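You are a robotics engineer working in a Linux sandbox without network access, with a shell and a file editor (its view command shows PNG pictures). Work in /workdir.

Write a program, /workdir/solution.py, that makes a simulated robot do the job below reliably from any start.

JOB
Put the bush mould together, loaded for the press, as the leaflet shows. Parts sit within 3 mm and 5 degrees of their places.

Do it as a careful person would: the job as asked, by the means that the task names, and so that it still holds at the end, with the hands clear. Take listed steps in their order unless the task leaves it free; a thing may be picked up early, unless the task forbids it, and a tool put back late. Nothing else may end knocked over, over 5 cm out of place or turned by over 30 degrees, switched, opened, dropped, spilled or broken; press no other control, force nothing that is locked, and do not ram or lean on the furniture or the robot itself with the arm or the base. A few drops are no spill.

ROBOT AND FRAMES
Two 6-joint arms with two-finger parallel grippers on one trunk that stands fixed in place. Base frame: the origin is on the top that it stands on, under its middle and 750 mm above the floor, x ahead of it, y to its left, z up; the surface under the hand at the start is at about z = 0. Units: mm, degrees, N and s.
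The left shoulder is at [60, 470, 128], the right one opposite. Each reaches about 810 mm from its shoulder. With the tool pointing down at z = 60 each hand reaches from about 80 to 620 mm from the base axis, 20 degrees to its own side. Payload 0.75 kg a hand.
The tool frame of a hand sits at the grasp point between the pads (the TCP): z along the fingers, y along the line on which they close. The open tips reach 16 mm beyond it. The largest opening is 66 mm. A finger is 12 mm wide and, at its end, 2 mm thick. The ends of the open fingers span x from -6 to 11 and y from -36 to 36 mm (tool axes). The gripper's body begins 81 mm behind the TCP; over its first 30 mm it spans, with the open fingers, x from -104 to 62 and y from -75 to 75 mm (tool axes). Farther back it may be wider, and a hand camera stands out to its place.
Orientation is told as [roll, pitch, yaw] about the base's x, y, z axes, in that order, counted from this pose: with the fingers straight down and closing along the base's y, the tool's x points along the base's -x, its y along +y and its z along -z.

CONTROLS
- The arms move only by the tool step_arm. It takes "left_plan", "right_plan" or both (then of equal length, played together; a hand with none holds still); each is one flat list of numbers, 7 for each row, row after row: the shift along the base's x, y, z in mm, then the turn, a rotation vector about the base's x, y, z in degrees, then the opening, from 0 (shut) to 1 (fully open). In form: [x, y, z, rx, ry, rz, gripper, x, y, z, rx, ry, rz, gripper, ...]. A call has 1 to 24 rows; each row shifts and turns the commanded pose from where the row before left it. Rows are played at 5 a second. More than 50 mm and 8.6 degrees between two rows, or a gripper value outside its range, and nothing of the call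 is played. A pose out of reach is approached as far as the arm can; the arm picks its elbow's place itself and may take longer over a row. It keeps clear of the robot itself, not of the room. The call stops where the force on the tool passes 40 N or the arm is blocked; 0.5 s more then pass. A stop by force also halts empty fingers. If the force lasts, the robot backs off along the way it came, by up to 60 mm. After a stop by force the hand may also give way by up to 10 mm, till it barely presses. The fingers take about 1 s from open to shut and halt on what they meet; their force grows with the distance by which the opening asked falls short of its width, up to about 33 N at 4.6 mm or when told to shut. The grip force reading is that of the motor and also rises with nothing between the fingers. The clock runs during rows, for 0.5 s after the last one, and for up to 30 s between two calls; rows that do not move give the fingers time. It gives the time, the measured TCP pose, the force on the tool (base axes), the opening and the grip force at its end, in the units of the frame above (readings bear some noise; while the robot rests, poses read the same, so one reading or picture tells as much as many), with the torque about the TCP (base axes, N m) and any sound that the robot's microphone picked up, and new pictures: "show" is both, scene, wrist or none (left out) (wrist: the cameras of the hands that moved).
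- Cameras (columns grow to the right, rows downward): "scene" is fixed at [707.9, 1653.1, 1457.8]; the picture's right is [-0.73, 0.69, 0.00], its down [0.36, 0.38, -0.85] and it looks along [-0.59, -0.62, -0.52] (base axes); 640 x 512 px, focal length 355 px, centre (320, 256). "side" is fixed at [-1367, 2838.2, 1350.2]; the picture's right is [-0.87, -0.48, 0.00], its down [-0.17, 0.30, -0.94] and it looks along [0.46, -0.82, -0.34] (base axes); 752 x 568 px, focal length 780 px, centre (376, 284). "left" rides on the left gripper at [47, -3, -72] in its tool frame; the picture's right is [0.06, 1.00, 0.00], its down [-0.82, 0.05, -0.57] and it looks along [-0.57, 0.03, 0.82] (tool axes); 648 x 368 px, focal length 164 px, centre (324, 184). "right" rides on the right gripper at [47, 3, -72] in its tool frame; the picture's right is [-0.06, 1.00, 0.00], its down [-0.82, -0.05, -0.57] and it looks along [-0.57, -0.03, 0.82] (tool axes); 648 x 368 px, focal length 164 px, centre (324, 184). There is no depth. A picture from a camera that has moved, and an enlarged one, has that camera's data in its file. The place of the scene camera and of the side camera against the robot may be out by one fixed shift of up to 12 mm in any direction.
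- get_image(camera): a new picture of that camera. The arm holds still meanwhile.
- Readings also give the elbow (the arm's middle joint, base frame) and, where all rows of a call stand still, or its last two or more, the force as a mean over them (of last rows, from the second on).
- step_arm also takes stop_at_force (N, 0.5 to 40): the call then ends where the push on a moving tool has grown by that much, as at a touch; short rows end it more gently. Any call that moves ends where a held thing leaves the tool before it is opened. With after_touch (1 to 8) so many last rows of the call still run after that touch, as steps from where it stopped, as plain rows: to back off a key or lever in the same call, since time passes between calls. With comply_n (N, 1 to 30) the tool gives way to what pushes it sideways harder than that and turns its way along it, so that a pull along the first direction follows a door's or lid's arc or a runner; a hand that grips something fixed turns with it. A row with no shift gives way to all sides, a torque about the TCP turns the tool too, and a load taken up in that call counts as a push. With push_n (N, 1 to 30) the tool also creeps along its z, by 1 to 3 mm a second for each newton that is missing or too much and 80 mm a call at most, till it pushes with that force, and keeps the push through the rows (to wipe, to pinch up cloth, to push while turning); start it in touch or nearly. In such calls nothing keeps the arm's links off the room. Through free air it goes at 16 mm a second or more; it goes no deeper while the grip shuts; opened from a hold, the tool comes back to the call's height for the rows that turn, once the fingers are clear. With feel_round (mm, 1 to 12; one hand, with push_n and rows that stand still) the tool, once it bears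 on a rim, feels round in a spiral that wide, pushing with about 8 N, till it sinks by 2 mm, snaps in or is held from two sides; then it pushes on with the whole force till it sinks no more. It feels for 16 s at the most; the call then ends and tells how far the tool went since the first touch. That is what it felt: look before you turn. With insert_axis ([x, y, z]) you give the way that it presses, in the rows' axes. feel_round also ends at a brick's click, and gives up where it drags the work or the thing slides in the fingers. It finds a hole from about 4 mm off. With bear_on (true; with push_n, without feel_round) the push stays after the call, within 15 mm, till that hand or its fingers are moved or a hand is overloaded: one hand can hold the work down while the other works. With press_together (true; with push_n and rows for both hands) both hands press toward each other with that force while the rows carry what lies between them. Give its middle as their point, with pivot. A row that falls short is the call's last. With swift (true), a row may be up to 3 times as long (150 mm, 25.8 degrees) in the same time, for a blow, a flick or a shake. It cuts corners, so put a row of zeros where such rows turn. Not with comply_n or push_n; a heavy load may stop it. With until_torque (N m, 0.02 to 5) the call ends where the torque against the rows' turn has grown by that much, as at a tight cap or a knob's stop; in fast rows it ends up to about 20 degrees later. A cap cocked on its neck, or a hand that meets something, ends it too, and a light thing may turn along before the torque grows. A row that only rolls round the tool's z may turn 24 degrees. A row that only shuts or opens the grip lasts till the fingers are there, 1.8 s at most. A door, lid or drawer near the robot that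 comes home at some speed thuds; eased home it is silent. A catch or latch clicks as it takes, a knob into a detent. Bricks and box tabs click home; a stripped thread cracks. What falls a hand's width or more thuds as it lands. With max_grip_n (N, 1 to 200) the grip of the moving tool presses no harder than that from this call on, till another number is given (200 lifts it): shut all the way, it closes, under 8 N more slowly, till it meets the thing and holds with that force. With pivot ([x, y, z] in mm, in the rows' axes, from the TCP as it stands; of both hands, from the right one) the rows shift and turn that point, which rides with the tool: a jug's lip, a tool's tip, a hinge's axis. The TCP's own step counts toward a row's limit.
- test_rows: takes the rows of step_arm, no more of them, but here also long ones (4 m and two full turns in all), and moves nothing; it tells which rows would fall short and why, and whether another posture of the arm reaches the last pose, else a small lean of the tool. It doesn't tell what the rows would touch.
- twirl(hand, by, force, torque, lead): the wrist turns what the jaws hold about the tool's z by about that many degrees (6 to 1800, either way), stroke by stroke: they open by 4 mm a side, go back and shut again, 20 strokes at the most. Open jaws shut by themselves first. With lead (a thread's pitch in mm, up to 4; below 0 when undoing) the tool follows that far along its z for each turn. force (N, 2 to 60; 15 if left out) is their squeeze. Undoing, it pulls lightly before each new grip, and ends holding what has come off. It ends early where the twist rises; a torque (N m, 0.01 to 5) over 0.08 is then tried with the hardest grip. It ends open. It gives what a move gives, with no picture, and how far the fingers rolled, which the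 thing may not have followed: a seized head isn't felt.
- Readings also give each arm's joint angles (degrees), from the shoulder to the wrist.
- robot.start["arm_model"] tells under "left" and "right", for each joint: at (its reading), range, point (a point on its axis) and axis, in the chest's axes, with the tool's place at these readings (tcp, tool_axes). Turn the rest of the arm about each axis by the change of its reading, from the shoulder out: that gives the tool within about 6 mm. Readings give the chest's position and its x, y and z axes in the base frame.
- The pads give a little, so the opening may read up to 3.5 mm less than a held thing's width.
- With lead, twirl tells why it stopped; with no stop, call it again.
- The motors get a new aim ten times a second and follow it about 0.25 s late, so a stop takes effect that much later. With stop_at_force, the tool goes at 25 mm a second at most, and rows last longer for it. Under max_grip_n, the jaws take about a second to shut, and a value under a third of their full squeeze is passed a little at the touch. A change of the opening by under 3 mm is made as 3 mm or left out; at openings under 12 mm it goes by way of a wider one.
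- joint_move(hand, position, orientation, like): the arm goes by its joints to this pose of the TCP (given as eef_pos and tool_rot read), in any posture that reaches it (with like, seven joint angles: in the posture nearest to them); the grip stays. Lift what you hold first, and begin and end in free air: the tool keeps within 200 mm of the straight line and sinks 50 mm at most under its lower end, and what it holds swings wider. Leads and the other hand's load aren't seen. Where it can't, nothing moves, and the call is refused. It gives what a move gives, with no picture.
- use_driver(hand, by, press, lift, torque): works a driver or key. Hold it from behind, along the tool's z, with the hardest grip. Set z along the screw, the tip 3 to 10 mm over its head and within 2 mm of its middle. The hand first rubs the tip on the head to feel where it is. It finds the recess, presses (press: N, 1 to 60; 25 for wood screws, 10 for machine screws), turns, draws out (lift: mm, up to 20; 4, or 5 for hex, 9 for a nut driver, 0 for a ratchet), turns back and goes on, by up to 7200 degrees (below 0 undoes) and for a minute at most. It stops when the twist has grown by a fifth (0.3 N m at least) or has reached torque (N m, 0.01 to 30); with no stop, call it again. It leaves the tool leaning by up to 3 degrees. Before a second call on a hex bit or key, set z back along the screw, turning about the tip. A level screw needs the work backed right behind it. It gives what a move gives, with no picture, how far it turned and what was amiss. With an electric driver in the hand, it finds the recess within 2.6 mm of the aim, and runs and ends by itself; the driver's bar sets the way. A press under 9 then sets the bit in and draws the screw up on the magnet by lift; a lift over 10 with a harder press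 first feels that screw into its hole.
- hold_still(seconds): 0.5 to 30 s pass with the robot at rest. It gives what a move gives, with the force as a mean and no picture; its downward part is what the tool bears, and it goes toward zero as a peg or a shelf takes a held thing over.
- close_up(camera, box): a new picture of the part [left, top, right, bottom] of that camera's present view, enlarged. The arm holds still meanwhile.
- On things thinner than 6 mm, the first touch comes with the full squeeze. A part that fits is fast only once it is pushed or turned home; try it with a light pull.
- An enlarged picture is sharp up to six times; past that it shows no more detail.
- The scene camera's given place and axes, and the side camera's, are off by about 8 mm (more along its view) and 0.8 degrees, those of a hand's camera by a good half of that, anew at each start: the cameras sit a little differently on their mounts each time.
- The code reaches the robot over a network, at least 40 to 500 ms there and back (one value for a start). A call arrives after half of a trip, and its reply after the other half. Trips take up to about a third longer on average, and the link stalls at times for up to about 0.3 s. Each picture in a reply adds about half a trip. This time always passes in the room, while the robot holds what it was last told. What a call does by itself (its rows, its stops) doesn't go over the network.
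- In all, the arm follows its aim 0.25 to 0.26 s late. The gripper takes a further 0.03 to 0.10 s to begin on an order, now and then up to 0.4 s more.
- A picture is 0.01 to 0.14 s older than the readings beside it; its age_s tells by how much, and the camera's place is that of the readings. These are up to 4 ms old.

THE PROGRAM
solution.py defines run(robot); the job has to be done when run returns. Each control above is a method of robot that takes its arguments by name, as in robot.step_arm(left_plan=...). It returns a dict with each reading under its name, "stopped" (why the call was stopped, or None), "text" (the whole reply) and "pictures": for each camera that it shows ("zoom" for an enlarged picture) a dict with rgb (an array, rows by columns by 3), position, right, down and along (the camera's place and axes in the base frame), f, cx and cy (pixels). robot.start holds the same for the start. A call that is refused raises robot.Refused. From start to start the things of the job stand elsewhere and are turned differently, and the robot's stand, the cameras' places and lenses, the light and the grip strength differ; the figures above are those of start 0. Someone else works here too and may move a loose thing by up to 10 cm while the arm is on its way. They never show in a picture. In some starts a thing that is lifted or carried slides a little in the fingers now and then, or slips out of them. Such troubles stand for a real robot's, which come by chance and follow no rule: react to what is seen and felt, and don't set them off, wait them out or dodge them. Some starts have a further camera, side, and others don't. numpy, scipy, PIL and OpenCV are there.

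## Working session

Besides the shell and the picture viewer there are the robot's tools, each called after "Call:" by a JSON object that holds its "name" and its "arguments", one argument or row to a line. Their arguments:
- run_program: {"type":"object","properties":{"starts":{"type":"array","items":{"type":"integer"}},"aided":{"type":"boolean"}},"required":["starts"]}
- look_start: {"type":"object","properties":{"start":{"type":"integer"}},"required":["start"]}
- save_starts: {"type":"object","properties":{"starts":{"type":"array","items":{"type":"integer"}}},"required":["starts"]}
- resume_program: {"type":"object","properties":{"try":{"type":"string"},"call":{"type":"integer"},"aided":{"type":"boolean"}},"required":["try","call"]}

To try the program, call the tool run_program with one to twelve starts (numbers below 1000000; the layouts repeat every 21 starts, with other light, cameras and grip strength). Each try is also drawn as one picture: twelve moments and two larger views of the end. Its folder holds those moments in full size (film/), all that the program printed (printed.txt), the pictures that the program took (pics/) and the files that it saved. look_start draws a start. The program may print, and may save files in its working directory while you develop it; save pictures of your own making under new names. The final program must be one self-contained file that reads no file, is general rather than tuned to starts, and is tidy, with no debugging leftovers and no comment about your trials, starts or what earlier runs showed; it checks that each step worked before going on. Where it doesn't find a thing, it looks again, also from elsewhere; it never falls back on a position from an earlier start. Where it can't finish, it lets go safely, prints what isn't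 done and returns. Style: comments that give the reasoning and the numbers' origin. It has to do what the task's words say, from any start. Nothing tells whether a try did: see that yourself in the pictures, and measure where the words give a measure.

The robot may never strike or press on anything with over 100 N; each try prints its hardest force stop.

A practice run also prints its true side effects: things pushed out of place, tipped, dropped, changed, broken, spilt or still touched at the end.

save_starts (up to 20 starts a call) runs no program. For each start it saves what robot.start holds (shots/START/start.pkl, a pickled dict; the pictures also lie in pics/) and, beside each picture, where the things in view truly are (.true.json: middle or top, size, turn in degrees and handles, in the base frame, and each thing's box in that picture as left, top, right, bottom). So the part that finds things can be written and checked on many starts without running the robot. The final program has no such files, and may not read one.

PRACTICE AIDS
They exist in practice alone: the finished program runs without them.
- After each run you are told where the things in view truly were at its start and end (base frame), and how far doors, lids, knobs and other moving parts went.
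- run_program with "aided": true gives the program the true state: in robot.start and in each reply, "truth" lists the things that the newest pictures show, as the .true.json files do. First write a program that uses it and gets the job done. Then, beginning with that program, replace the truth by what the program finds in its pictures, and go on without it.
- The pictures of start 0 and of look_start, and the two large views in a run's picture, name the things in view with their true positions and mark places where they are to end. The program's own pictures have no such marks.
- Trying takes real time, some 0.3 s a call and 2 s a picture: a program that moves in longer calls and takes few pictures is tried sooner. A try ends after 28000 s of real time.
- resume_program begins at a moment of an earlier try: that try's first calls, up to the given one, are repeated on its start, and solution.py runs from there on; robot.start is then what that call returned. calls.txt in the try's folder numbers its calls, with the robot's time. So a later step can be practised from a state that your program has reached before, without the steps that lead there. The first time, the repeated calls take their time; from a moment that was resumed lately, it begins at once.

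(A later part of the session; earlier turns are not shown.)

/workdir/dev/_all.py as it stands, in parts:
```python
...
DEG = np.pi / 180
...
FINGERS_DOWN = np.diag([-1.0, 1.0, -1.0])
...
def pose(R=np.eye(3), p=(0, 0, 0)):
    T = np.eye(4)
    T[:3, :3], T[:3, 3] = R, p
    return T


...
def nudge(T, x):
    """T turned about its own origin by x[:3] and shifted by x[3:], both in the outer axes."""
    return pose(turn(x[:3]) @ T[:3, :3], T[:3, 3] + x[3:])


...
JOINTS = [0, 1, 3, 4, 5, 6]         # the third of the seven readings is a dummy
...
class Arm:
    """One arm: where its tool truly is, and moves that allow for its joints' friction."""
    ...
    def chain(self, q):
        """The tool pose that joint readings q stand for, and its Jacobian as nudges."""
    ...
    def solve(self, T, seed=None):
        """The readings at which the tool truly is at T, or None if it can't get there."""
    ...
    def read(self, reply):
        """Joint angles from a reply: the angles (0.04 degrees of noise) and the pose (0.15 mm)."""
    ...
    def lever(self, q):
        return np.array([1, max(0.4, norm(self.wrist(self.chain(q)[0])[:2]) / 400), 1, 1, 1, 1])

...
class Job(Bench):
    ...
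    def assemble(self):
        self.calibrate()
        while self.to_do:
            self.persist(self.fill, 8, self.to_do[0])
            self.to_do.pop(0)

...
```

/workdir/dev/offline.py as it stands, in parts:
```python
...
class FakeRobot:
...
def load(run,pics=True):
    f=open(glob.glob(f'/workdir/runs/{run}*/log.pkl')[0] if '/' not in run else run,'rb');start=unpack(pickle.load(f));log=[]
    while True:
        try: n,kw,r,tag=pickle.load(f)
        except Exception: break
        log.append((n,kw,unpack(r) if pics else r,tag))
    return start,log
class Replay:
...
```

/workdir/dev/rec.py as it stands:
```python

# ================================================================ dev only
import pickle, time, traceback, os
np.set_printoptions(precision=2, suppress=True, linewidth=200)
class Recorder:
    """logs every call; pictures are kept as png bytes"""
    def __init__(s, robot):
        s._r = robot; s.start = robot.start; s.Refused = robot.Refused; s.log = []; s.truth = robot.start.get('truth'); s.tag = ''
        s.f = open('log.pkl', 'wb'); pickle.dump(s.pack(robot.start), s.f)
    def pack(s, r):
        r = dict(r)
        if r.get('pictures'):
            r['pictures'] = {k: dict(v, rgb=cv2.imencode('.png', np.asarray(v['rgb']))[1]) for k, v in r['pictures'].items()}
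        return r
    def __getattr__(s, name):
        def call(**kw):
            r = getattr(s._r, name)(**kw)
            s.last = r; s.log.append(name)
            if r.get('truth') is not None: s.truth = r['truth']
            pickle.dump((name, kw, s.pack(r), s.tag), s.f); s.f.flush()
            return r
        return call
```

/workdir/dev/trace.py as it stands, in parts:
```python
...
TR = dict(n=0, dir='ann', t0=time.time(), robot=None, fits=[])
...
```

View /tmp/v.png

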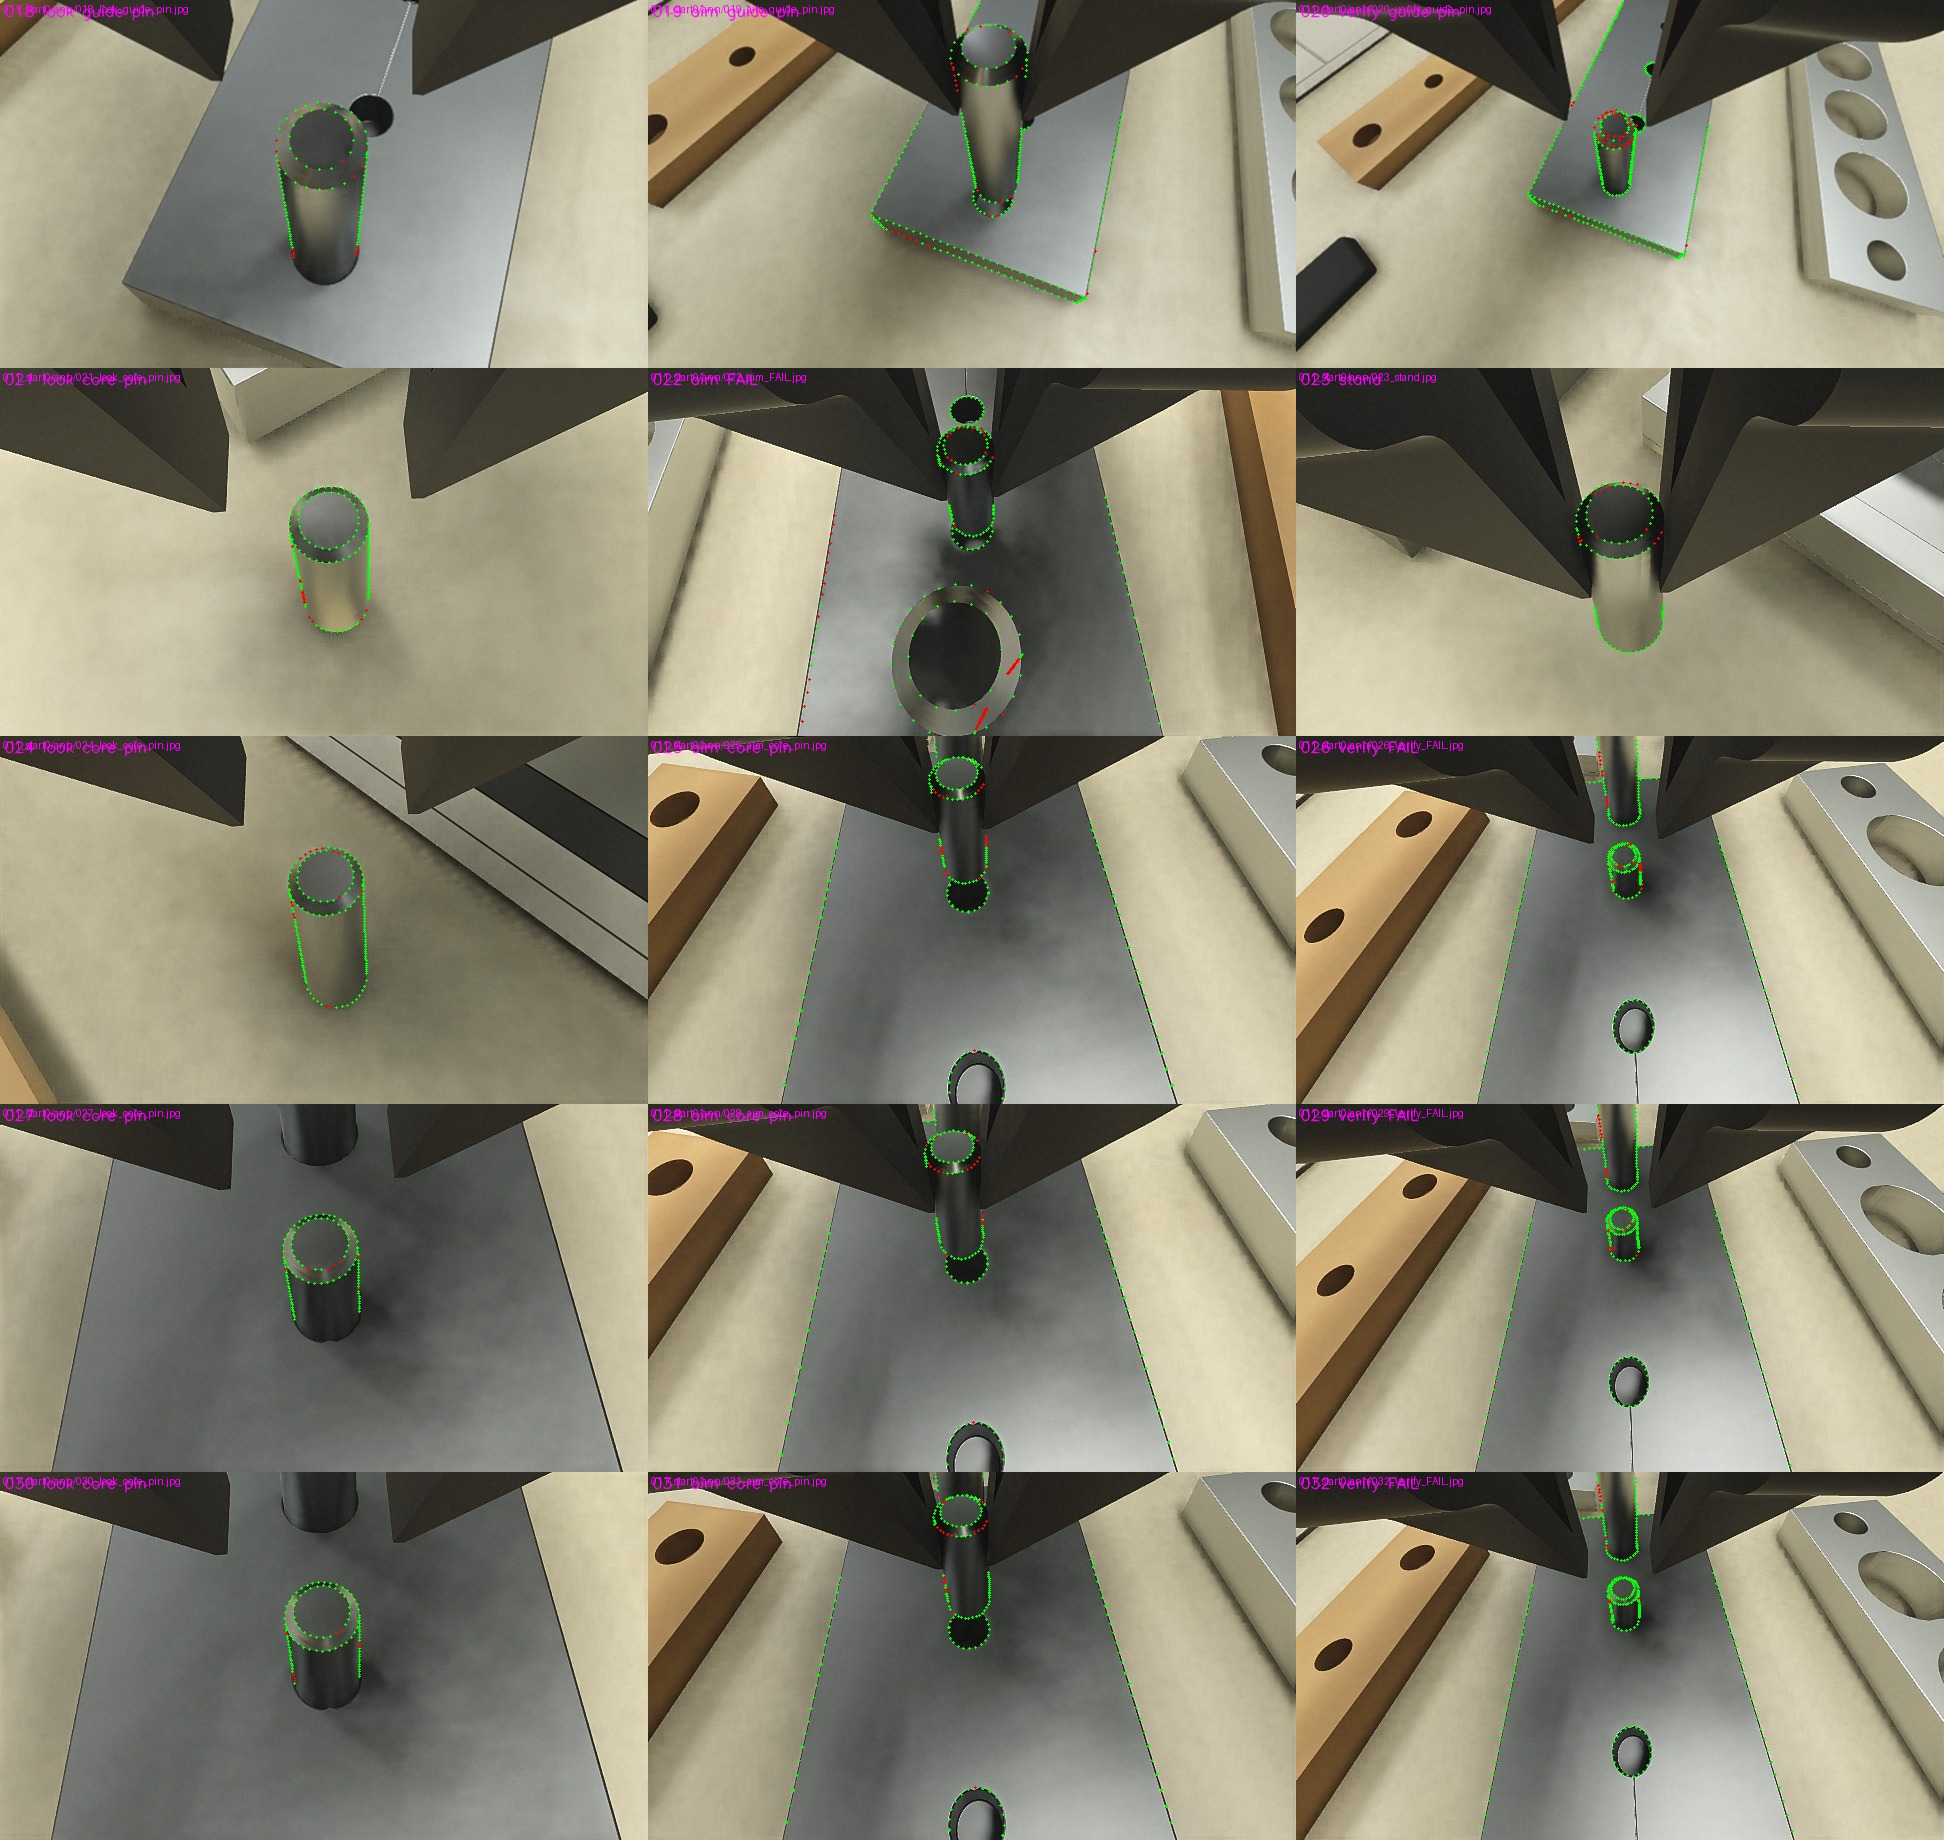

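```bash
cd /workdir && cat > dev/replay.py <<'EOF'
# python3 dev/replay.py RUN : re-runs the run's own program on its log (same sources needed)
from offline import *
import traceback
exec(open('/workdir/dev/trace.py').read())
if __name__=='__main__':
    r=TR['robot']=Replay(sys.argv[1]);TR['dir']='/tmp/ann';Job(r).assemble()
EOF
cat > dev/calls.py <<'EOF'
from offline import *
start,log=load(sys.argv[1],False);a,b=int(sys.argv[2]),int(sys.argv[3]);last={}
for i,(n,kw,r,tag) in enumerate(log[:b]):
    h='left' if 'left_plan' in kw or kw.get('hand')=='left' else 'right'
    if n in('step_arm','joint_move'):
        p=np.array(r[h+'_eef_pos']);q=np.array(r[h+'_joint angles'])[JOINTS]
        if i>=a:
            rows=np.reshape(kw.get(h+'_plan',[0]*7),(-1,7))
            print(i+1,h[0],'rows',len(rows),'cmd',rows[:,:3].sum(0).round(1),'went',(p-last[h][0]).round(1),'dq',(q-last[h][1]).round(1),'F',r[h+'_contact_force'],'open',r[h+'_opening'],r['stopped'] or '')
        last[h]=p,q
    elif i>=a: print(i+1,n)
EOF
python3 dev/calls.py 011 283 293; python3 dev/calls.py 011 303 311;  python3 dev/calls.py 011 355 364; python3 dev/calls.py 011 77 89;python3 dev/calls.py 011 100 109; python3 dev/calls.py 011 403 413
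```

```text
284 close_up
285 r rows 6 cmd [ 0.3 -1.8 -6.3] went [-0.7 -2.7 -5.7] dq [-0.2  0.1  0.8  0.3 -0.6  0.2] F [0.0, 2.1, 1.8] open 10.3 
286 r rows 3 cmd [-0.2  1.5 -6.6] went [ 0.   2.2 -6.9] dq [ 0.3  0.7  0.4 -0.3 -1.4  0.2] F [1.0, 0.3, 1.8] open 10.3 
287 r rows 3 cmd [ 0.5  0.4 11.1] went [-0.3 -1.2 -0.9] dq [ 0.1 -0.2  0.5 -0.4 -0.3  0.5] F [3.1, 6.9, -2.0] open 10.3 
288 r rows 3 cmd [2.8 2.7 5.6] went [0.  0.2 1.4] dq [ 0.  -0.2  0.   0.   0.1 -0.6] F [0.6, 2.2, -4.2] open 10.3 
289 r rows 3 cmd [ -1.5  -4.7 -24. ] went [ 0.5  0.6 -3.8] dq [-0.1  0.5  0.   0.  -0.5 -0.1] F [-2.5, -1.0, 12.2] open 10.3 
290 r rows 2 cmd [-1.8  1.  -2. ] went [-0.2  0.1 -0.3] dq [ 0.1  0.   0.1  0.  -0.1  0.2] F [-2.2, -2.1, 11.7] open 10.3 
291 r rows 3 cmd [-0.  0. -5.] went [ -0.5  -0.2 -10.4] dq [ 0.   0.7  0.9 -0.1 -1.6  0.3] F [1.0, 1.3, 2.0] open 10.6 
292 r rows 2 cmd [-0.   0.7 -2. ] went [ 0.2  0.3 -2.6] dq [ 0.   0.4  0.1  0.  -0.3  0. ] F [0.2, 1.4, 3.1] open 10.6 
293 r rows 3 cmd [0. 0. 0.] went [ 0.1 -0.2 -0.4] dq [ 0.   0.   0.  -0.1 -0.1  0. ] F [0.4, -0.6, 2.2] open 21.6 
304 r rows 6 cmd [ 1.1  1.  -6.2] went [-1.   2.5 -8.2] dq [ 0.   1.1 -0.2  0.5 -0.6 -0.7] F [-1.4, -3.6, 0.3] open 10.6 
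305 r rows 3 cmd [ 2.3 -1.5 -4.1] went [ 2.5 -1.2 -2.3] dq [-0.3  0.   0.5 -0.2 -0.9  0. ] F [-0.1, 1.4, 2.5] open 10.6 
306 r rows 3 cmd [-1.1 -0.  -1.5] went [-0.2 -0.1 -1.4] dq [-0.1  0.1  0.   0.3 -0.1  0.1] F [-0.5, -0.1, 2.4] open 10.6 
307 r rows 3 cmd [ 0.3 -0.  -8.2] went [ 0.6  0.3 -3.9] dq [-0.1  0.4  0.3  0.  -0.6  0. ] F [-1.5, -1.1, 11.2] open 10.6 
308 r rows 2 cmd [-2.   1.1 -2. ] went [-0.1  0.1 -0.2] dq [ 0.1  0.   0.   0.  -0.1  0.1] F [-1.8, -2.7, 13.0] open 10.6 
309 r rows 3 cmd [-0.  0. -5.] went [ -0.7   0.1 -10.4] dq [ 0.1  1.   0.6 -0.1 -1.2  0.4] F [0.0, -1.0, 2.7] open 10.6 
310 r rows 2 cmd [-0.2  0.6 -2. ] went [ 0.2 -0.2 -1.9] dq [ 0.   0.1  0.1  0.  -0.2  0. ] F [0.6, -1.1, 3.4] open 10.6 
311 r rows 3 cmd [0. 0. 0.] went [-0.1  1.  -0.8] dq [ 0.1  0.1  0.1 -0.2 -0.4  0.4] F [0.1, -0.1, 1.4] open 21.6 
356 r rows 7 cmd [ 0.1  0.2 -5.7] went [-1.6  0.7 -4.7] dq [-0.7 -1.3  2.7  2.  -4.1 -2. ] F [0.5, 0.7, 2.3] open 10.6 
357 r rows 3 cmd [ 1.1 -0.2 -7. ] went [ 1.2  0.1 -8. ] dq [-0.4  0.7  0.5  0.5 -1.1  0.4] F [-0.4, 0.0, 1.9] open 10.6 
358 r rows 2 cmd [ 1.  -0.4 -7. ] went [ 0.1  0.2 -3.2] dq [ 0.   0.2  0.3  0.  -0.7  0. ] F [0.7, 2.6, 12.7] open 10.6 
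359 r rows 2 cmd [-0.  0. -2.] went [0.2 0.  0. ] dq [ 0.  -0.1  0.2  0.  -0.3  0. ] F [-1.1, 0.2, 15.3] open 10.6 
360 r rows 3 cmd [-2.4  1.3 -5. ] went [-0.7  2.2 -0.2] dq [ 0.2  0.   0.2 -0.1 -0.7  0.3] F [-1.2, -1.0, 19.6] open 10.6 
361 r rows 3 cmd [-0.3  2.5 -1.8] went [ 0.2  1.6 -0.8] dq [ 0.1 -0.4  0.6 -0.2 -1.4  0. ] F [-1.7, -0.6, 20.1] open 10.6 
362 r rows 3 cmd [ 1.4 -0.9 -2.1] went [ 0.   0.5 -0.1] dq [ 0.  -0.2  0.3  0.  -0.5  0.2] F [0.1, -0.1, 21.0] open 10.6 
363 r rows 4 cmd [-0.  0. -5.] went [-0.1  2.  -2.8] dq [ 0.   0.3  0.2  0.4 -1.  -0.1] F [-3.9, -2.4, 21.8] open 10.6 
364 r rows 3 cmd [0. 0. 0.] went [ -0.6  -4.5 -16.2] dq [-0.2  1.8  0.5  0.  -0.1 -0.2] F [1.2, 1.1, 3.1] open 21.6 
78 close_up
79 r rows 6 cmd [ 0.9 -0.2 -9.4] went [-0.1  1.1 -9. ] dq [-0.1  0.7  0.9  0.4 -1.6 -0.1] F [0.1, -0.6, 1.2] open 15.0 
80 r rows 3 cmd [-1.4  0.2 -6.3] went [ 0.  -0.2 -6. ] dq [ 0.   0.3  0.8  0.  -1.1  0.2] F [0.0, 0.4, 1.5] open 15.0 
81 r rows 3 cmd [ 0.3 -0.2  7.5] went [ 1.1 -0.9 -0.9] dq [ 0.1  0.   0.2 -0.5 -0.3  0.2] F [3.9, 5.4, -2.6] open 15.0 
82 r rows 3 cmd [0.2 2.6 4.2] went [-0.2  0.8  2.8] dq [ 0.  -0.1 -0.5  0.   0.7  0.1] F [-0.5, -1.3, -4.3] open 15.0 
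83 r rows 3 cmd [-1.7 -2.3 -4.7] went [ 0.   0.5 -1.7] dq [ 0.   0.   0.4  0.  -0.7  0.1] F [1.5, 4.8, -1.1] open 15.0 
84 r rows 3 cmd [-0.9 -1.2 -8.4] went [-1.1 -0.1 -1.7] dq [ 0.1  0.2  0.1  0.   0.  -0.1] F [0.1, -0.5, 0.6] open 15.0 
85 r rows 2 cmd [ 0.2  0.6 -6.8] went [-0.1 -1.  -5.6] dq [ 0.   0.3  0.6 -0.1 -0.9  0. ] F [1.8, 0.6, 1.8] open 15.0 
86 r rows 3 cmd [-0.  -0.8 -9. ] went [-0.7 -1.  -7.9] dq [ 0.   0.3  1.3  0.  -1.5  0.1] F [0.6, 0.8, 8.0] open 15.0 
87 r rows 2 cmd [-0.  0. -2.] went [ 0.2  0.1 -0.7] dq [ 0.   0.   0.1  0.  -0.3 -0.1] F [-0.7, -0.5, 6.3] open 15.0 
88 r rows 3 cmd [ 0.4 -0.3 -4.9] went [ 0.6  1.1 -2.9] dq [ 0.   0.2  0.3 -0.1 -0.9  0.1] F [0.8, 1.7, 12.6] open 15.0 
89 r rows 3 cmd [0. 0. 0.] went [-1.7 -2.4 -4.6] dq [ 0.1  0.2  0.7  0.  -0.3  0.1] F [0.3, 1.1, 1.8] open 26.0 
101 l rows 6 cmd [ 3.8  0.5 -6.1] went [ 4.7  1.5 -4.2] dq [-0.4 -0.2  1.  -0.4 -1.5 -0.2] F [-0.8, 1.0, -0.3] open 15.0 
102 l rows 3 cmd [-2.5 -1.7 -7.8] went [-2.3 -3.3 -6.5] dq [ 0.5  0.6  0.3 -0.2 -1.   0.1] F [0.9, -0.3, 0.8] open 15.0 
103 l rows 3 cmd [ 3.6  2.9 12.9] went [ 3.3  2.5 -1.4] dq [-0.5  0.   0.3  0.  -0.1  0.2] F [4.6, -9.6, -1.6] open 15.0 
104 l rows 3 cmd [-5.4 -1.8 -0.1] went [-5.1 -1.6 -0.6] dq [ 0.6 -0.3  0.5  0.1 -0.5 -0.1] F [2.5, -5.5, -3.4] open 15.0 
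105 l rows 3 cmd [ 4.6 -1.2 -9.6] went [3.6 0.6 1.3] dq [-0.3  0.3 -0.7 -0.3  0.6 -0.2] F [-3.3, 5.3, -2.0] open 15.0 
106 l rows 3 cmd [-4.3  1.8 10. ] went [-0.7  0.3 -0.3] dq [ 0.   0.   0.2  0.2 -0.1  0. ] F [4.0, -7.2, -2.4] open 15.0 
107 l rows 3 cmd [  0.    0.3 -23.1] went [ -1.2   0.2 -10.5] dq [ 0.1  0.4  1.3  0.1 -1.6  0.4] F [-0.3, -1.0, 1.2] open 15.0 
108 l rows 2 cmd [-1.3  0.2 -9. ] went [-0.5  0.5 -8.1] dq [ 0.   0.2  1.4  0.  -1.7  0.1] F [1.6, -1.1, 0.7] open 15.0 
109 l rows 3 cmd [0. 0. 0.] went [-1.   0.1 -1.5] dq [ 0.   0.   0.2  0.2 -0.2  0. ] F [-0.2, -1.0, 2.6] open 26.0 
404 r rows 6 cmd [-1.3  5.  -6.8] went [ 2.9  6.  -3.9] dq [ 0.2  1.1 -1.1 -0.4 -0.5  0.5] F [2.8, 3.4, 6.7] open 10.6 
405 r rows 3 cmd [-2.7 -1.3 -8.6] went [-0.6  1.4 -0.6] dq [ 0.3 -0.1  0.3 -0.5 -0.7  0.5] F [2.9, 4.1, 13.5] open 10.6 
406 r rows 3 cmd [-3.  -2.5 -7.5] went [-0.6 -1.4 -6.4] dq [ 0.1  0.6  0.3 -0.1 -0.1  0.2] F [4.3, 5.9, 7.4] open 11.0 
407 r rows 3 cmd [-1.5 -1.3 -1.6] went [-1.2 -1.6 -6.7] dq [ 0.   0.6  0.5  0.  -0.5  0. ] F [7.5, 9.8, 10.1] open 10.6 
408 r rows 3 cmd [ 1.4  3.9 19.9] went [-6.3 -0.4  3.1] dq [ 0.5 -0.5  0.2  0.4  0.9 -0.6] F [3.7, 9.6, -0.5] open 10.6 
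409 r rows 3 cmd [ 9.1 -1.3  1.9] went [ 0.3 -0.3  0.4] dq [ 0.  -0.1  0.   0.   0.   0.5] F [0.3, 2.4, -2.7] open 10.6 
410 r rows 2 cmd [ -3.3  -5.8 -23.5] went [ 1.1  1.1 -3.6] dq [-0.1  0.2  0.4  0.  -1.1  0.1] F [1.5, 7.5, 14.7] open 10.6 
411 r rows 2 cmd [-3.8  2.1 -2. ] went [ 0.   0.1 -0.1] dq [ 0.   0.  -0.1  0.   0.   0. ] F [0.6, 4.1, 15.2] open 10.6 
412 r rows 3 cmd [-0. -0. -5.] went [-0.1  0.   0. ] dq [ 0.1 -0.1  0.3 -0.1 -0.3  0. ] F [0.2, 4.6, 21.4] open 10.6 
413 r rows 3 cmd [ 1.   1.2 -1.9] went [ 0.1 -0.1  0.1] dq [ 0.  -0.3  0.4 -0.2 -0.6  0. ] F [-1.9, 0.6, 25.9] open 10.6 
```

```bash
cd /workdir && cat > dev/an20.py <<'EOF'
from offline import *
start,log=load(sys.argv[1],False);rb=FakeRobot(start);arms={n:Arm(rb,n) for n in('left','right')};D={n:[] for n in arms}
for i,(n,kw,r,tag) in enumerate(log):
    if n=='joint_move':
        a=arms[kw['hand']];a.aim=pose(Rotation.from_euler('xyz',kw['orientation'],degrees=True).as_matrix()@FINGERS_DOWN,kw['position']);a.read(r)
    if n=='step_arm':
        h='left' if 'left_plan' in kw else 'right';a=arms[h]
        for row in np.reshape(kw[h+'_plan'],(-1,7)): a.aim=nudge(a.aim,np.r_[row[3:6]*DEG,row[:3]])
        a.read(r);qc=a.solve(a.aim,a.q)
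        if qc is None: continue
        J=a.chain(a.q)[1];W=np.r_[np.array(r[h+'_wrist_torque'])*1000,r[h+'_contact_force']]
        D[h].append(np.r_[(qc-a.q),-J.T@W/1000,a.q,a.lever(a.q)[1]])
for h in D:
    d=np.array(D[h]);print(h,len(d))
    for j in range(6):
        A=np.c_[d[:,j],np.ones(len(d)),d[:,18]];c=np.linalg.lstsq(A,d[:,6+j],rcond=None)[0]
        print('  J%d K %.1f Nm/rad'%(j,c[0]),c[1:],'res %.3f'%np.std(A@c-d[:,6+j]),'of %.3f'%np.std(d[:,6+j]),'lag std %.2f deg'%(np.std(d[:,j])/DEG))
EOF
python3 dev/an20.py 011
```

```text
left 126
  J0 K 15.9 Nm/rad [-0.02  0.02] res 0.259 of 0.264 lag std 0.17 deg
  J1 K 42.0 Nm/rad [0.05 0.56] res 0.726 of 0.901 lag std 0.72 deg
  J2 K 94.2 Nm/rad [ 1.83 -0.93] res 0.970 of 1.183 lag std 0.41 deg
  J3 K 6.4 Nm/rad [-0.1   0.07] res 0.119 of 0.121 lag std 0.17 deg
  J4 K -8.4 Nm/rad [ 0.88 -0.68] res 0.828 of 0.838 lag std 0.28 deg
  J5 K 0.7 Nm/rad [ 0.01 -0.01] res 0.022 of 0.022 lag std 0.23 deg
right 180
  J0 K 29.6 Nm/rad [-0.08 -0.01] res 0.293 of 0.315 lag std 0.22 deg
  J1 K 152.4 Nm/rad [0.09 1.87] res 1.556 of 2.535 lag std 0.73 deg
  J2 K 115.0 Nm/rad [0.79 0.95] res 1.455 of 1.732 lag std 0.47 deg
  J3 K 9.3 Nm/rad [-0.11  0.13] res 0.134 of 0.139 lag std 0.18 deg
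  J4 K 41.1 Nm/rad [ 0.93 -0.84] res 0.681 of 0.739 lag std 0.36 deg
  J5 K 0.4 Nm/rad [-0.02  0.02] res 0.027 of 0.027 lag std 0.25 deg
```

```bash
cd /workdir && ls . src dev tools runs && wc -l src/* && cat build.sh
```

```text
.:
build.sh
dev
pics
runs
shots
solution.py
src
start0
tools

dev:
_all.py
an1.py
an10.py
an11.py
an12.py
an13.py
an14.py
an15.py
an16.py
an17.py
an18.py
an19.py
an2.py
an20.py
an3.py
an4.py
an5.py
an6.py
an7.py
an8.py
an9.py
cal_008_start0.pkl
cal_008_start2.pkl
cal_010_start12.pkl
cal_010_start5.pkl
cal_010_start7.pkl
calls.py
exp_head.py
fit0.py
lib0.py
offline.py
rec.py
replay.py
show.py
stock_008_start0.pkl
stock_008_start2.pkl
stock_010_start12.pkl
stock_010_start5.pkl
stock_010_start7.pkl
t1.py
t2.py
t3.py
t4.py
t4b.py
t4c.py
t4d.py
t5.py
t6.py
tail_collect.py
tail_job.py
tail_move.py
tail_noise.py
trace.py

runs:
002_start0
003_start0
004_start0
005_start1
005_start3
006_start1
006_start3
007_start0
007_start2
008_start0
008_start2
009_start0
009_start2
010_start12
010_start3
010_start5
010_start7
011_start0

src:
00_head.py
10_geom.py
15_parts.py
20_vision.py
30_arm.py
35_room.py
40_bench.py
50_job.py
90_run.py

tools:
lay.py
mont.py
   10 src/00_head.py
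  288 src/10_geom.py
   80 src/15_parts.py
  204 src/20_vision.py
  296 src/30_arm.py
   84 src/35_room.py
  219 src/40_bench.py
  421 src/50_job.py
   14 src/90_run.py
 1616 total
#!/bin/bash
# build.sh            -> final solution ; build.sh TAIL -> dev build
cd /workdir
if [ -z "$1" ]; then cat src/[0-9]*.py > solution.py; else cat src/[0-9]*.py dev/rec.py dev/trace.py dev/tail_$1.py > solution.py; fi
python3 -m py_compile solution.py && rm -rf __pycache__ && wc -l solution.py
```

```bash
cd /workdir && cat src/00_head.py src/10_geom.py src/15_parts.py
```

```text
"""Put the bush mould together as its leaflet shows."""
import itertools

import cv2
import numpy as np
from scipy.fft import fft2, ifft2
from scipy.optimize import least_squares
from scipy.spatial import ConvexHull
from scipy.spatial.transform import Rotation

# ---------------------------------------------------------------- poses (4 x 4, mm, radians)

DEG = np.pi / 180
UP = np.array([0.0, 0.0, 1.0])
FINGERS_DOWN = np.diag([-1.0, 1.0, -1.0])


class Trouble(Exception):
    """A step didn't work; the message says what was seen or felt."""


def turn(vector):
    return cv2.Rodrigues(np.array(vector, float))[0]


def pose(R=np.eye(3), p=(0, 0, 0)):
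    T = np.eye(4)
    T[:3, :3], T[:3, 3] = R, p
    return T


def flat(x, y, z=0.0, yaw=0.0):
    return pose(turn(yaw * UP), (x, y, z))


def inverse(T):
    return pose(T[:3, :3].T, -T[:3, :3].T @ T[:3, 3])


def apply(T, points):
    return np.asarray(points, float) @ T[:3, :3].T + T[:3, 3]


def nudge(T, x):
    """T turned about its own origin by x[:3] and shifted by x[3:], both in the outer axes."""
    return pose(turn(x[:3]) @ T[:3, :3], T[:3, 3] + x[3:])


def shifted(T, shift):
    return pose(T[:3, :3], T[:3, 3] + shift)


def gap(A, B):
    """The nudge that takes B to A."""
    R = Rotation.from_matrix(A[:3, :3] @ B[:3, :3].T)
    return np.r_[R.as_rotvec(), A[:3, 3] - B[:3, 3]]


def norm(v):
    return float(np.linalg.norm(v))


def unit(v):
    return v / np.maximum(np.linalg.norm(v, axis=-1, keepdims=True), 1e-9)


def yaw_of(T):
    return np.arctan2(T[1, 0], T[0, 0])


def tilt_of(T):
    """Angle between a body's z and the vertical, whichever end is up."""
    return np.arccos(min(1.0, abs(T[2, 2])))


def wrap(angle, period=2 * np.pi):
    return (angle + period / 2) % period - period / 2


def facing(T, like):
    """The pose of a thing that is the same turned by 180 degrees, turned to be nearest to `like`."""
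    return T if T[:3, 0] @ like[:3, 0] > 0 else T @ flat(0, 0, 0, np.pi)


def attitude(yaw, lean):
    """Tool axes: the camera looks towards `yaw`, and the fingers lean that way by `lean`."""
    return turn(yaw * UP) @ turn([0, -lean, 0]) @ FINGERS_DOWN


# ---------------------------------------------------------------- shapes

class Solid:
    """A convex body as half spaces: for lines of sight and for clearances."""

    def __init__(self, corners):
        self.corners = np.array(corners, float)
        hull = ConvexHull(self.corners)
        planes = np.unique(hull.equations.round(4), axis=0)
        self.normals, self.offsets = planes[:, :3], planes[:, 3]
        # Points every 7 mm along the hull's edges: nothing here is thin enough to slip between.
        pairs = {pair for face in hull.simplices for pair in itertools.combinations(sorted(face), 2)}
        self.points = np.unique(np.vstack([np.linspace(a, b, int(norm(b - a) / 7) + 2)
                                           for a, b in self.corners[list(pairs)]]).round(1), axis=0)
        self.middle = (self.corners.min(0) + self.corners.max(0)) / 2
        self.radius = np.linalg.norm(self.corners - self.middle, axis=1).max()

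    def distance(self, points):
        """Never more than the true distance; negative inside."""
        return (points @ self.normals.T + self.offsets).max(-1)

    def hides(self, eye, points):
        start = self.normals @ eye + self.offsets - 0.3
        slope = (points - eye) @ self.normals.T
        with np.errstate(divide="ignore", invalid="ignore"):
            t = -start / slope
        enter = np.where(slope < 0, t, 0).max(-1)
        leave = np.where(slope >= 0, t, 1).min(-1)
        # A ray counts as free over its last 2 mm, where things rest on each other.
        return enter < np.minimum(leave, 1 - 2 / np.linalg.norm(points - eye, axis=-1))


def cuboid(xs, ys, zs):
    return Solid(list(itertools.product(xs, ys, zs)))


def post(*sections):
    """The hull of level circles, each given as (x, z, radius)."""
    return Solid([(x + r * np.cos(a), r * np.sin(a), z) for x, z, r in sections for a in np.arange(12) * 30 * DEG])


def solids_of(bodies):
    return [(solid, body.T) for body in bodies for solid in body.shape.solids]


def in_sight(eye, points, solids):
    seen = np.ones(len(points), bool)
    if not (len(points) and solids):
        return seen
    # Only solids whose bounding ball meets a ray need the full test.
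    towards = np.array([T[:3, :3] @ solid.middle + T[:3, 3] for solid, T in solids]) - eye
    passing = (towards ** 2).sum(1) - np.maximum((unit(points - eye) @ towards.T).max(0), 0) ** 2
    for (solid, T), square in zip(solids, passing):
        if square < solid.radius ** 2:
            back = inverse(T)
            seen[seen] = ~solid.hides(apply(back, eye), apply(back, points[seen]))
    return seen


class Shape:
    """What a thing shows as edges in a picture, sampled about every `pitch` mm.

    A sample is a point, the edge's direction there and the outward normals of the two faces
    that meet; it is in view when either face is. Rounded edges move with the eye.
    """

    def __init__(self, pitch):
        self.pitch = pitch
        self.sharp, self.rounded = np.zeros((0, 4, 3)), np.zeros((0, 5, 3))
        self.solids = []

    def _along(self, a, b, *more):
        a, b = np.array(a, float), np.array(b, float)
        count = max(3, int(norm(b - a) / self.pitch))
        points = a + (np.arange(count)[:, None] + 0.5) / count * (b - a)
        return np.stack(np.broadcast_arrays(points, unit(b - a), *map(np.array, more)), 1)

    def line(self, a, b, face, other):
        self.sharp = np.vstack([self.sharp, self._along(a, b, face, other)])

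    def fillet(self, a, b, radius, face=(0, 0, 0), other=(0, 0, 0)):
        """A rounded edge round the axis a-b; without faces, both sides of a barrel."""
        for side in (radius, -radius):
            self.rounded = np.vstack([self.rounded, self._along(a, b, face, other, (side, 0, 0))])

    def ring(self, centre, radius, slope=0.0, other=0.0):
        """A level circle between faces whose normals lie `slope` and `other` out from +z."""
        count = int(np.clip(2 * np.pi * radius / self.pitch, 16, 60))
        a = np.arange(count) * 2 * np.pi / count
        out = np.c_[np.cos(a), np.sin(a), 0 * a]
        faces = [np.sin(s) * out + np.cos(s) * UP for s in (slope, other)]
        self.sharp = np.vstack([self.sharp, np.stack(
            [np.array(centre) + radius * out, np.cross(UP, out), *faces], 1)])

    def box(self, length, width, low, high, foot=True):
        corners = np.array([(1, 1, 0), (1, -1, 0), (-1, -1, 0), (-1, 1, 0)]) * [length / 2, width / 2, 0]
        faces = np.array([(1, 0, 0), (0, -1, 0), (-1, 0, 0), (0, 1, 0)], float)
        for i in range(4):
            a, b = corners[i], corners[(i + 1) % 4]
            self.line(a + high * UP, b + high * UP, UP, faces[i])
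            self.line(a + low * UP, a + high * UP, faces[i], faces[i - 1])
            if foot:
                self.line(a + low * UP, b + low * UP, -UP, faces[i])
        self.solids.append(cuboid((-length / 2, length / 2), (-width / 2, width / 2), (low, high)))

    def edges(self, eye):
        """Points and directions of the edges that face `eye` (in the thing's own frame)."""
        s, r = self.sharp, self.rounded
        sight = unit(eye - s[:, 0])
        facing = np.maximum((sight * s[:, 2]).sum(1), (sight * s[:, 3]).sum(1)) > 0.05
        out = unit(np.cross(r[:, 1], eye - r[:, 0])) * np.sign(r[:, 4, :1])
        radius = np.abs(r[:, 4, :1])
        # Seen from a finite distance the outline lies a little towards the eye.
        across = np.cross(np.cross(r[:, 1], eye - r[:, 0]), r[:, 1])
        out = unit(out + radius * across / ((across ** 2).sum(1, keepdims=True) + 1e-9))
        outline = np.minimum((out * r[:, 2]).sum(1), (out * r[:, 3]).sum(1)) >= 0
        return (np.vstack([s[facing, 0], (r[:, 0] + radius * out)[outline]]),
                np.vstack([s[facing, 1], r[outline, 1]]))

    def corners(self):
        return np.vstack([solid.corners for solid in self.solids] or [self.sharp[:, 0]])


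class Assembly(Shape):
    """Bodies that move as one and hide each other's edges."""

    def __init__(self, members):
        super().__init__(0)
        self.members = members

    def corners(self):
        return np.vstack([apply(body.T, body.shape.corners()) for body in self.members])

    def edges(self, eye):
        found = []
        for body in self.members:
            points, along = body.shape.edges(apply(inverse(body.T), eye))
            points, along = apply(body.T, points), along @ body.T[:3, :3].T
            seen = in_sight(eye, points, solids_of(other for other in self.members if other is not body))
            found.append((points[seen], along[seen]))
        return (np.vstack(column) for column in zip(*found))


def turned_shape(diameter, length, chamfer, bore=None):
    """A pin or sleeve along z about its middle, the same at both ends."""
    shape, r, h = Shape(max(1.0, length / 40)), diameter / 2, length / 2
    for end, slopes in ((1, (0, 45 * DEG, 90 * DEG)), (-1, (180 * DEG, 135 * DEG, 90 * DEG))):
        shape.ring((0, 0, end * h), r - chamfer, slopes[0], slopes[1])
        shape.ring((0, 0, end * (h - chamfer)), r, slopes[1], slopes[2])
        if bore:
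            shape.ring((0, 0, end * h), bore / 2 + chamfer, slopes[0], slopes[0])
            shape.ring((0, 0, end * (h - chamfer)), bore / 2, slopes[0], slopes[0])
    shape.fillet((0, 0, chamfer - h), (0, 0, h - chamfer), r)
    shape.solids.append(post((0, -h, r), (0, h, r)))
    return shape


def plate_shape(length, width, low, high, holes):
    shape = Shape(3.0)
    shape.box(length, width, low, high)
    shape.pitch = 1.8
    for x, diameter in holes:
        shape.ring((x, 0, high), diameter / 2)
    return shape


def slab_shape(size, radius):
    """A block with rounded edges, about its middle."""
    shape, half = Shape(1.5), np.array(size) / 2
    for i, j, k in ((0, 1, 2), (1, 2, 0), (2, 0, 1)):
        for a, b in itertools.product((-1, 1), repeat=2):
            along, face, other = np.eye(3)[i], a * np.eye(3)[j], b * np.eye(3)[k]
            middle, reach = (face + other) * (half - radius), along * (half - radius)
            shape.fillet(middle - reach, middle + reach, radius, face, other)
    shape.solids.append(cuboid(*zip(-half, half)))
    return shape


# ---------------------------------------------------------------- the gripper, in the tool frame

MAX_OPENING = 66.0
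TIP = np.array([2.9, 0.0, 14.9])    # middle between the fingertips, triangulated from pictures
# A finger's sections as (z, half width, inner y, outer y), y counted from its tip's inner face;
# measured in side views taken by the other hand.
FINGER_SECTIONS = np.array([(16, 6, 0, 2.5), (-4, 12, 1, 11), (-24, 20, 2.5, 21),
                            (-44, 29, 3.5, 25), (-58, 29, 4, 25), (-75, 21, 4, 25)])
FINGER = Solid([(TIP[0] + side * half, y, z) for z, half, inner, outer in FINGER_SECTIONS
                for side in (-1, 1) for y in (inner, outer)])
# Behind the fingers: their rail, the camera, the housing opposite it and the wrist.
HAND = [cuboid((-35, 25), (-75, 75), (-105, -72)), cuboid((25, 62), (-15, 15), (-110, -65)),
        cuboid((-104, -35), (-25, 25), (-135, -81)), cuboid((-45, 45), (-50, 50), (-240, -105))]


def finger_frames(opening):
    """Where FINGER sits in the tool frame, and its mirror image."""
    return [pose(np.diag([1.0, side, 1.0]), (0, side * opening / 2, 0)) for side in (1, -1)]


def fingertips_shape(opening):
    """The outline of both fingertips as the hand's own camera sees it."""
    shape = Shape(1.0)
    outline = np.array([(-10.66, 2.31, -10), (-2.12, 0, 14.9), (7.92, 0, 14.9),
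                        (7.92, 1.52, 14.9), (12.83, 12.71, -10)])
    for frame in finger_frames(opening):
        points = apply(frame, outline)
        for i in (0, 1, 3):
            shape.line(points[i], points[i + 1], -UP, -UP)
    return shape

# ---------------------------------------------------------------- the kit
# Sizes are those of the kit's parts, measured in enlarged pictures to about 0.2 mm.

class Kind:
    """A sort of thing. Its frame is at its middle, z up as it sits in the mould.

    `bite` is how far down from its top the fingertips take it; `weight` is in kg.
    """

    def __init__(self, name, shape, bite=0.0, weight=0.0, colour=None, is_round=False):
        self.name, self.shape, self.bite, self.weight = name, shape, bite, weight
        self.colour, self.is_round = colour, is_round
        self.length, self.width, self.height = np.ptp(shape.corners(), axis=0)
        self.rest = flat(0, 0, -shape.corners()[:, 2].min())


class Body:
    def __init__(self, kind, T):
        self.kind, self.shape, self.T = kind, kind.shape, T


GUIDE_X, CORE_X, CHARGE_X = (86, -86), (47, 0, -47), (27, -27)
HOLE_DEPTH, POT_DEPTH, POT = 14.0, 14.0, (119.5, 37.2)


def holes(xs, diameter):
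    return [(x, diameter) for x in xs]


def pot_plate_shape():
    shape, (x, y) = plate_shape(204, 56, -10, 10, holes(GUIDE_X, 17.4)), np.array(POT) / 2
    rim = np.array([(x, y, 10), (x, -y, 10), (-x, -y, 10), (-x, y, 10)])
    for i in range(4):
        shape.line(rim[i - 1], rim[i], UP, UP)
    shape.solids = [cuboid((-102, 102), (-28, 28), (-10, 10 - POT_DEPTH))]
    for side in (1, -1):
        shape.solids += [cuboid((side * x, side * 102), (-28, 28), (-10, 10)),
                         cuboid((-x, x), (side * y, side * 28), (-10, 10))]
    return shape


def plunger_plate_shape():
    shape = plate_shape(204, 56, 1, 11, holes(GUIDE_X, 17.4))
    shape.solids.append(cuboid((-59, 59), (-18, 18), (-11, 1)))
    return shape


def leaflet_shape():
    """An A3 sheet with a printed frame, leaning back on a prop; x points away from the reader."""
    shape, rise, front = Shape(4.0), unit(np.array([135.0, 0, 265])), (-0.89, 0, 0.45)
    for margin in (0, 8.5):
        ends = [margin * rise + (0, side * (210 - margin), 0) for side in (1, -1)]
        shape.line(*ends, front, front)
        for end in ends:
            shape.line(end, end + 250 * rise, front, front)
    shape.solids.append(Solid([(x, y, z) for x, z in ((-3, 0), (132, 265), (193, 0)) for y in (-213, 213)]))
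    return shape


def solid_shape(*solids):
    shape = Shape(0)
    shape.solids = list(solids)
    return shape


BASE = Kind("mould base", plate_shape(220, 90, -12, 12, holes(GUIDE_X, 16.9) + holes(CORE_X, 12.9)))
GUIDE_PIN = Kind("guide pin", turned_shape(16, 87, 2.5), 20, 0.13, is_round=True)
CORE_PIN = Kind("core pin", turned_shape(12, 40.5, 1.5), 16, is_round=True)
TUBE = Kind("inner tube", turned_shape(19, 24, 0.65, 12.6), 14, colour="brass", is_round=True)
SHELL = Kind("outer shell", turned_shape(36, 24, 0.85, 30.3), 9, colour="black", is_round=True)
CAVITY_PLATE = Kind("cavity plate", plate_shape(204, 56, -12, 12, holes(GUIDE_X, 17.4) + holes(CORE_X, 37.4)), 18, 0.5)
POT_PLATE = Kind("pot plate", pot_plate_shape(), 16, 0.45)
PLUNGER_PLATE = Kind("plunger plate", plunger_plate_shape(), 14, 0.45)
CHARGE = Kind("rubber charge", slab_shape((52, 29, 12), 3), 7, colour="black")
LEAFLET = Kind("leaflet", leaflet_shape())
BLOCK = Kind("pin block", plate_shape(250, 48, -10, 10, []))
BLOCK_PLACES = [flat(x, 0, 10 - HOLE_DEPTH + GUIDE_PIN.height / 2) for x in (104, -104)]
MAST = Kind("mast", solid_shape(post((0, 0, 51), (0, 20, 51)), post((0, 0, 45), (-5, 70, 40)),
                                post((0, 50, 30), (-120, 620, 30))))
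ARM_FOOT = Kind("arm's foot", solid_shape(post((0, 0, 102), (0, 22, 102)), post((0, 0, 65), (0, 170, 65))))
```

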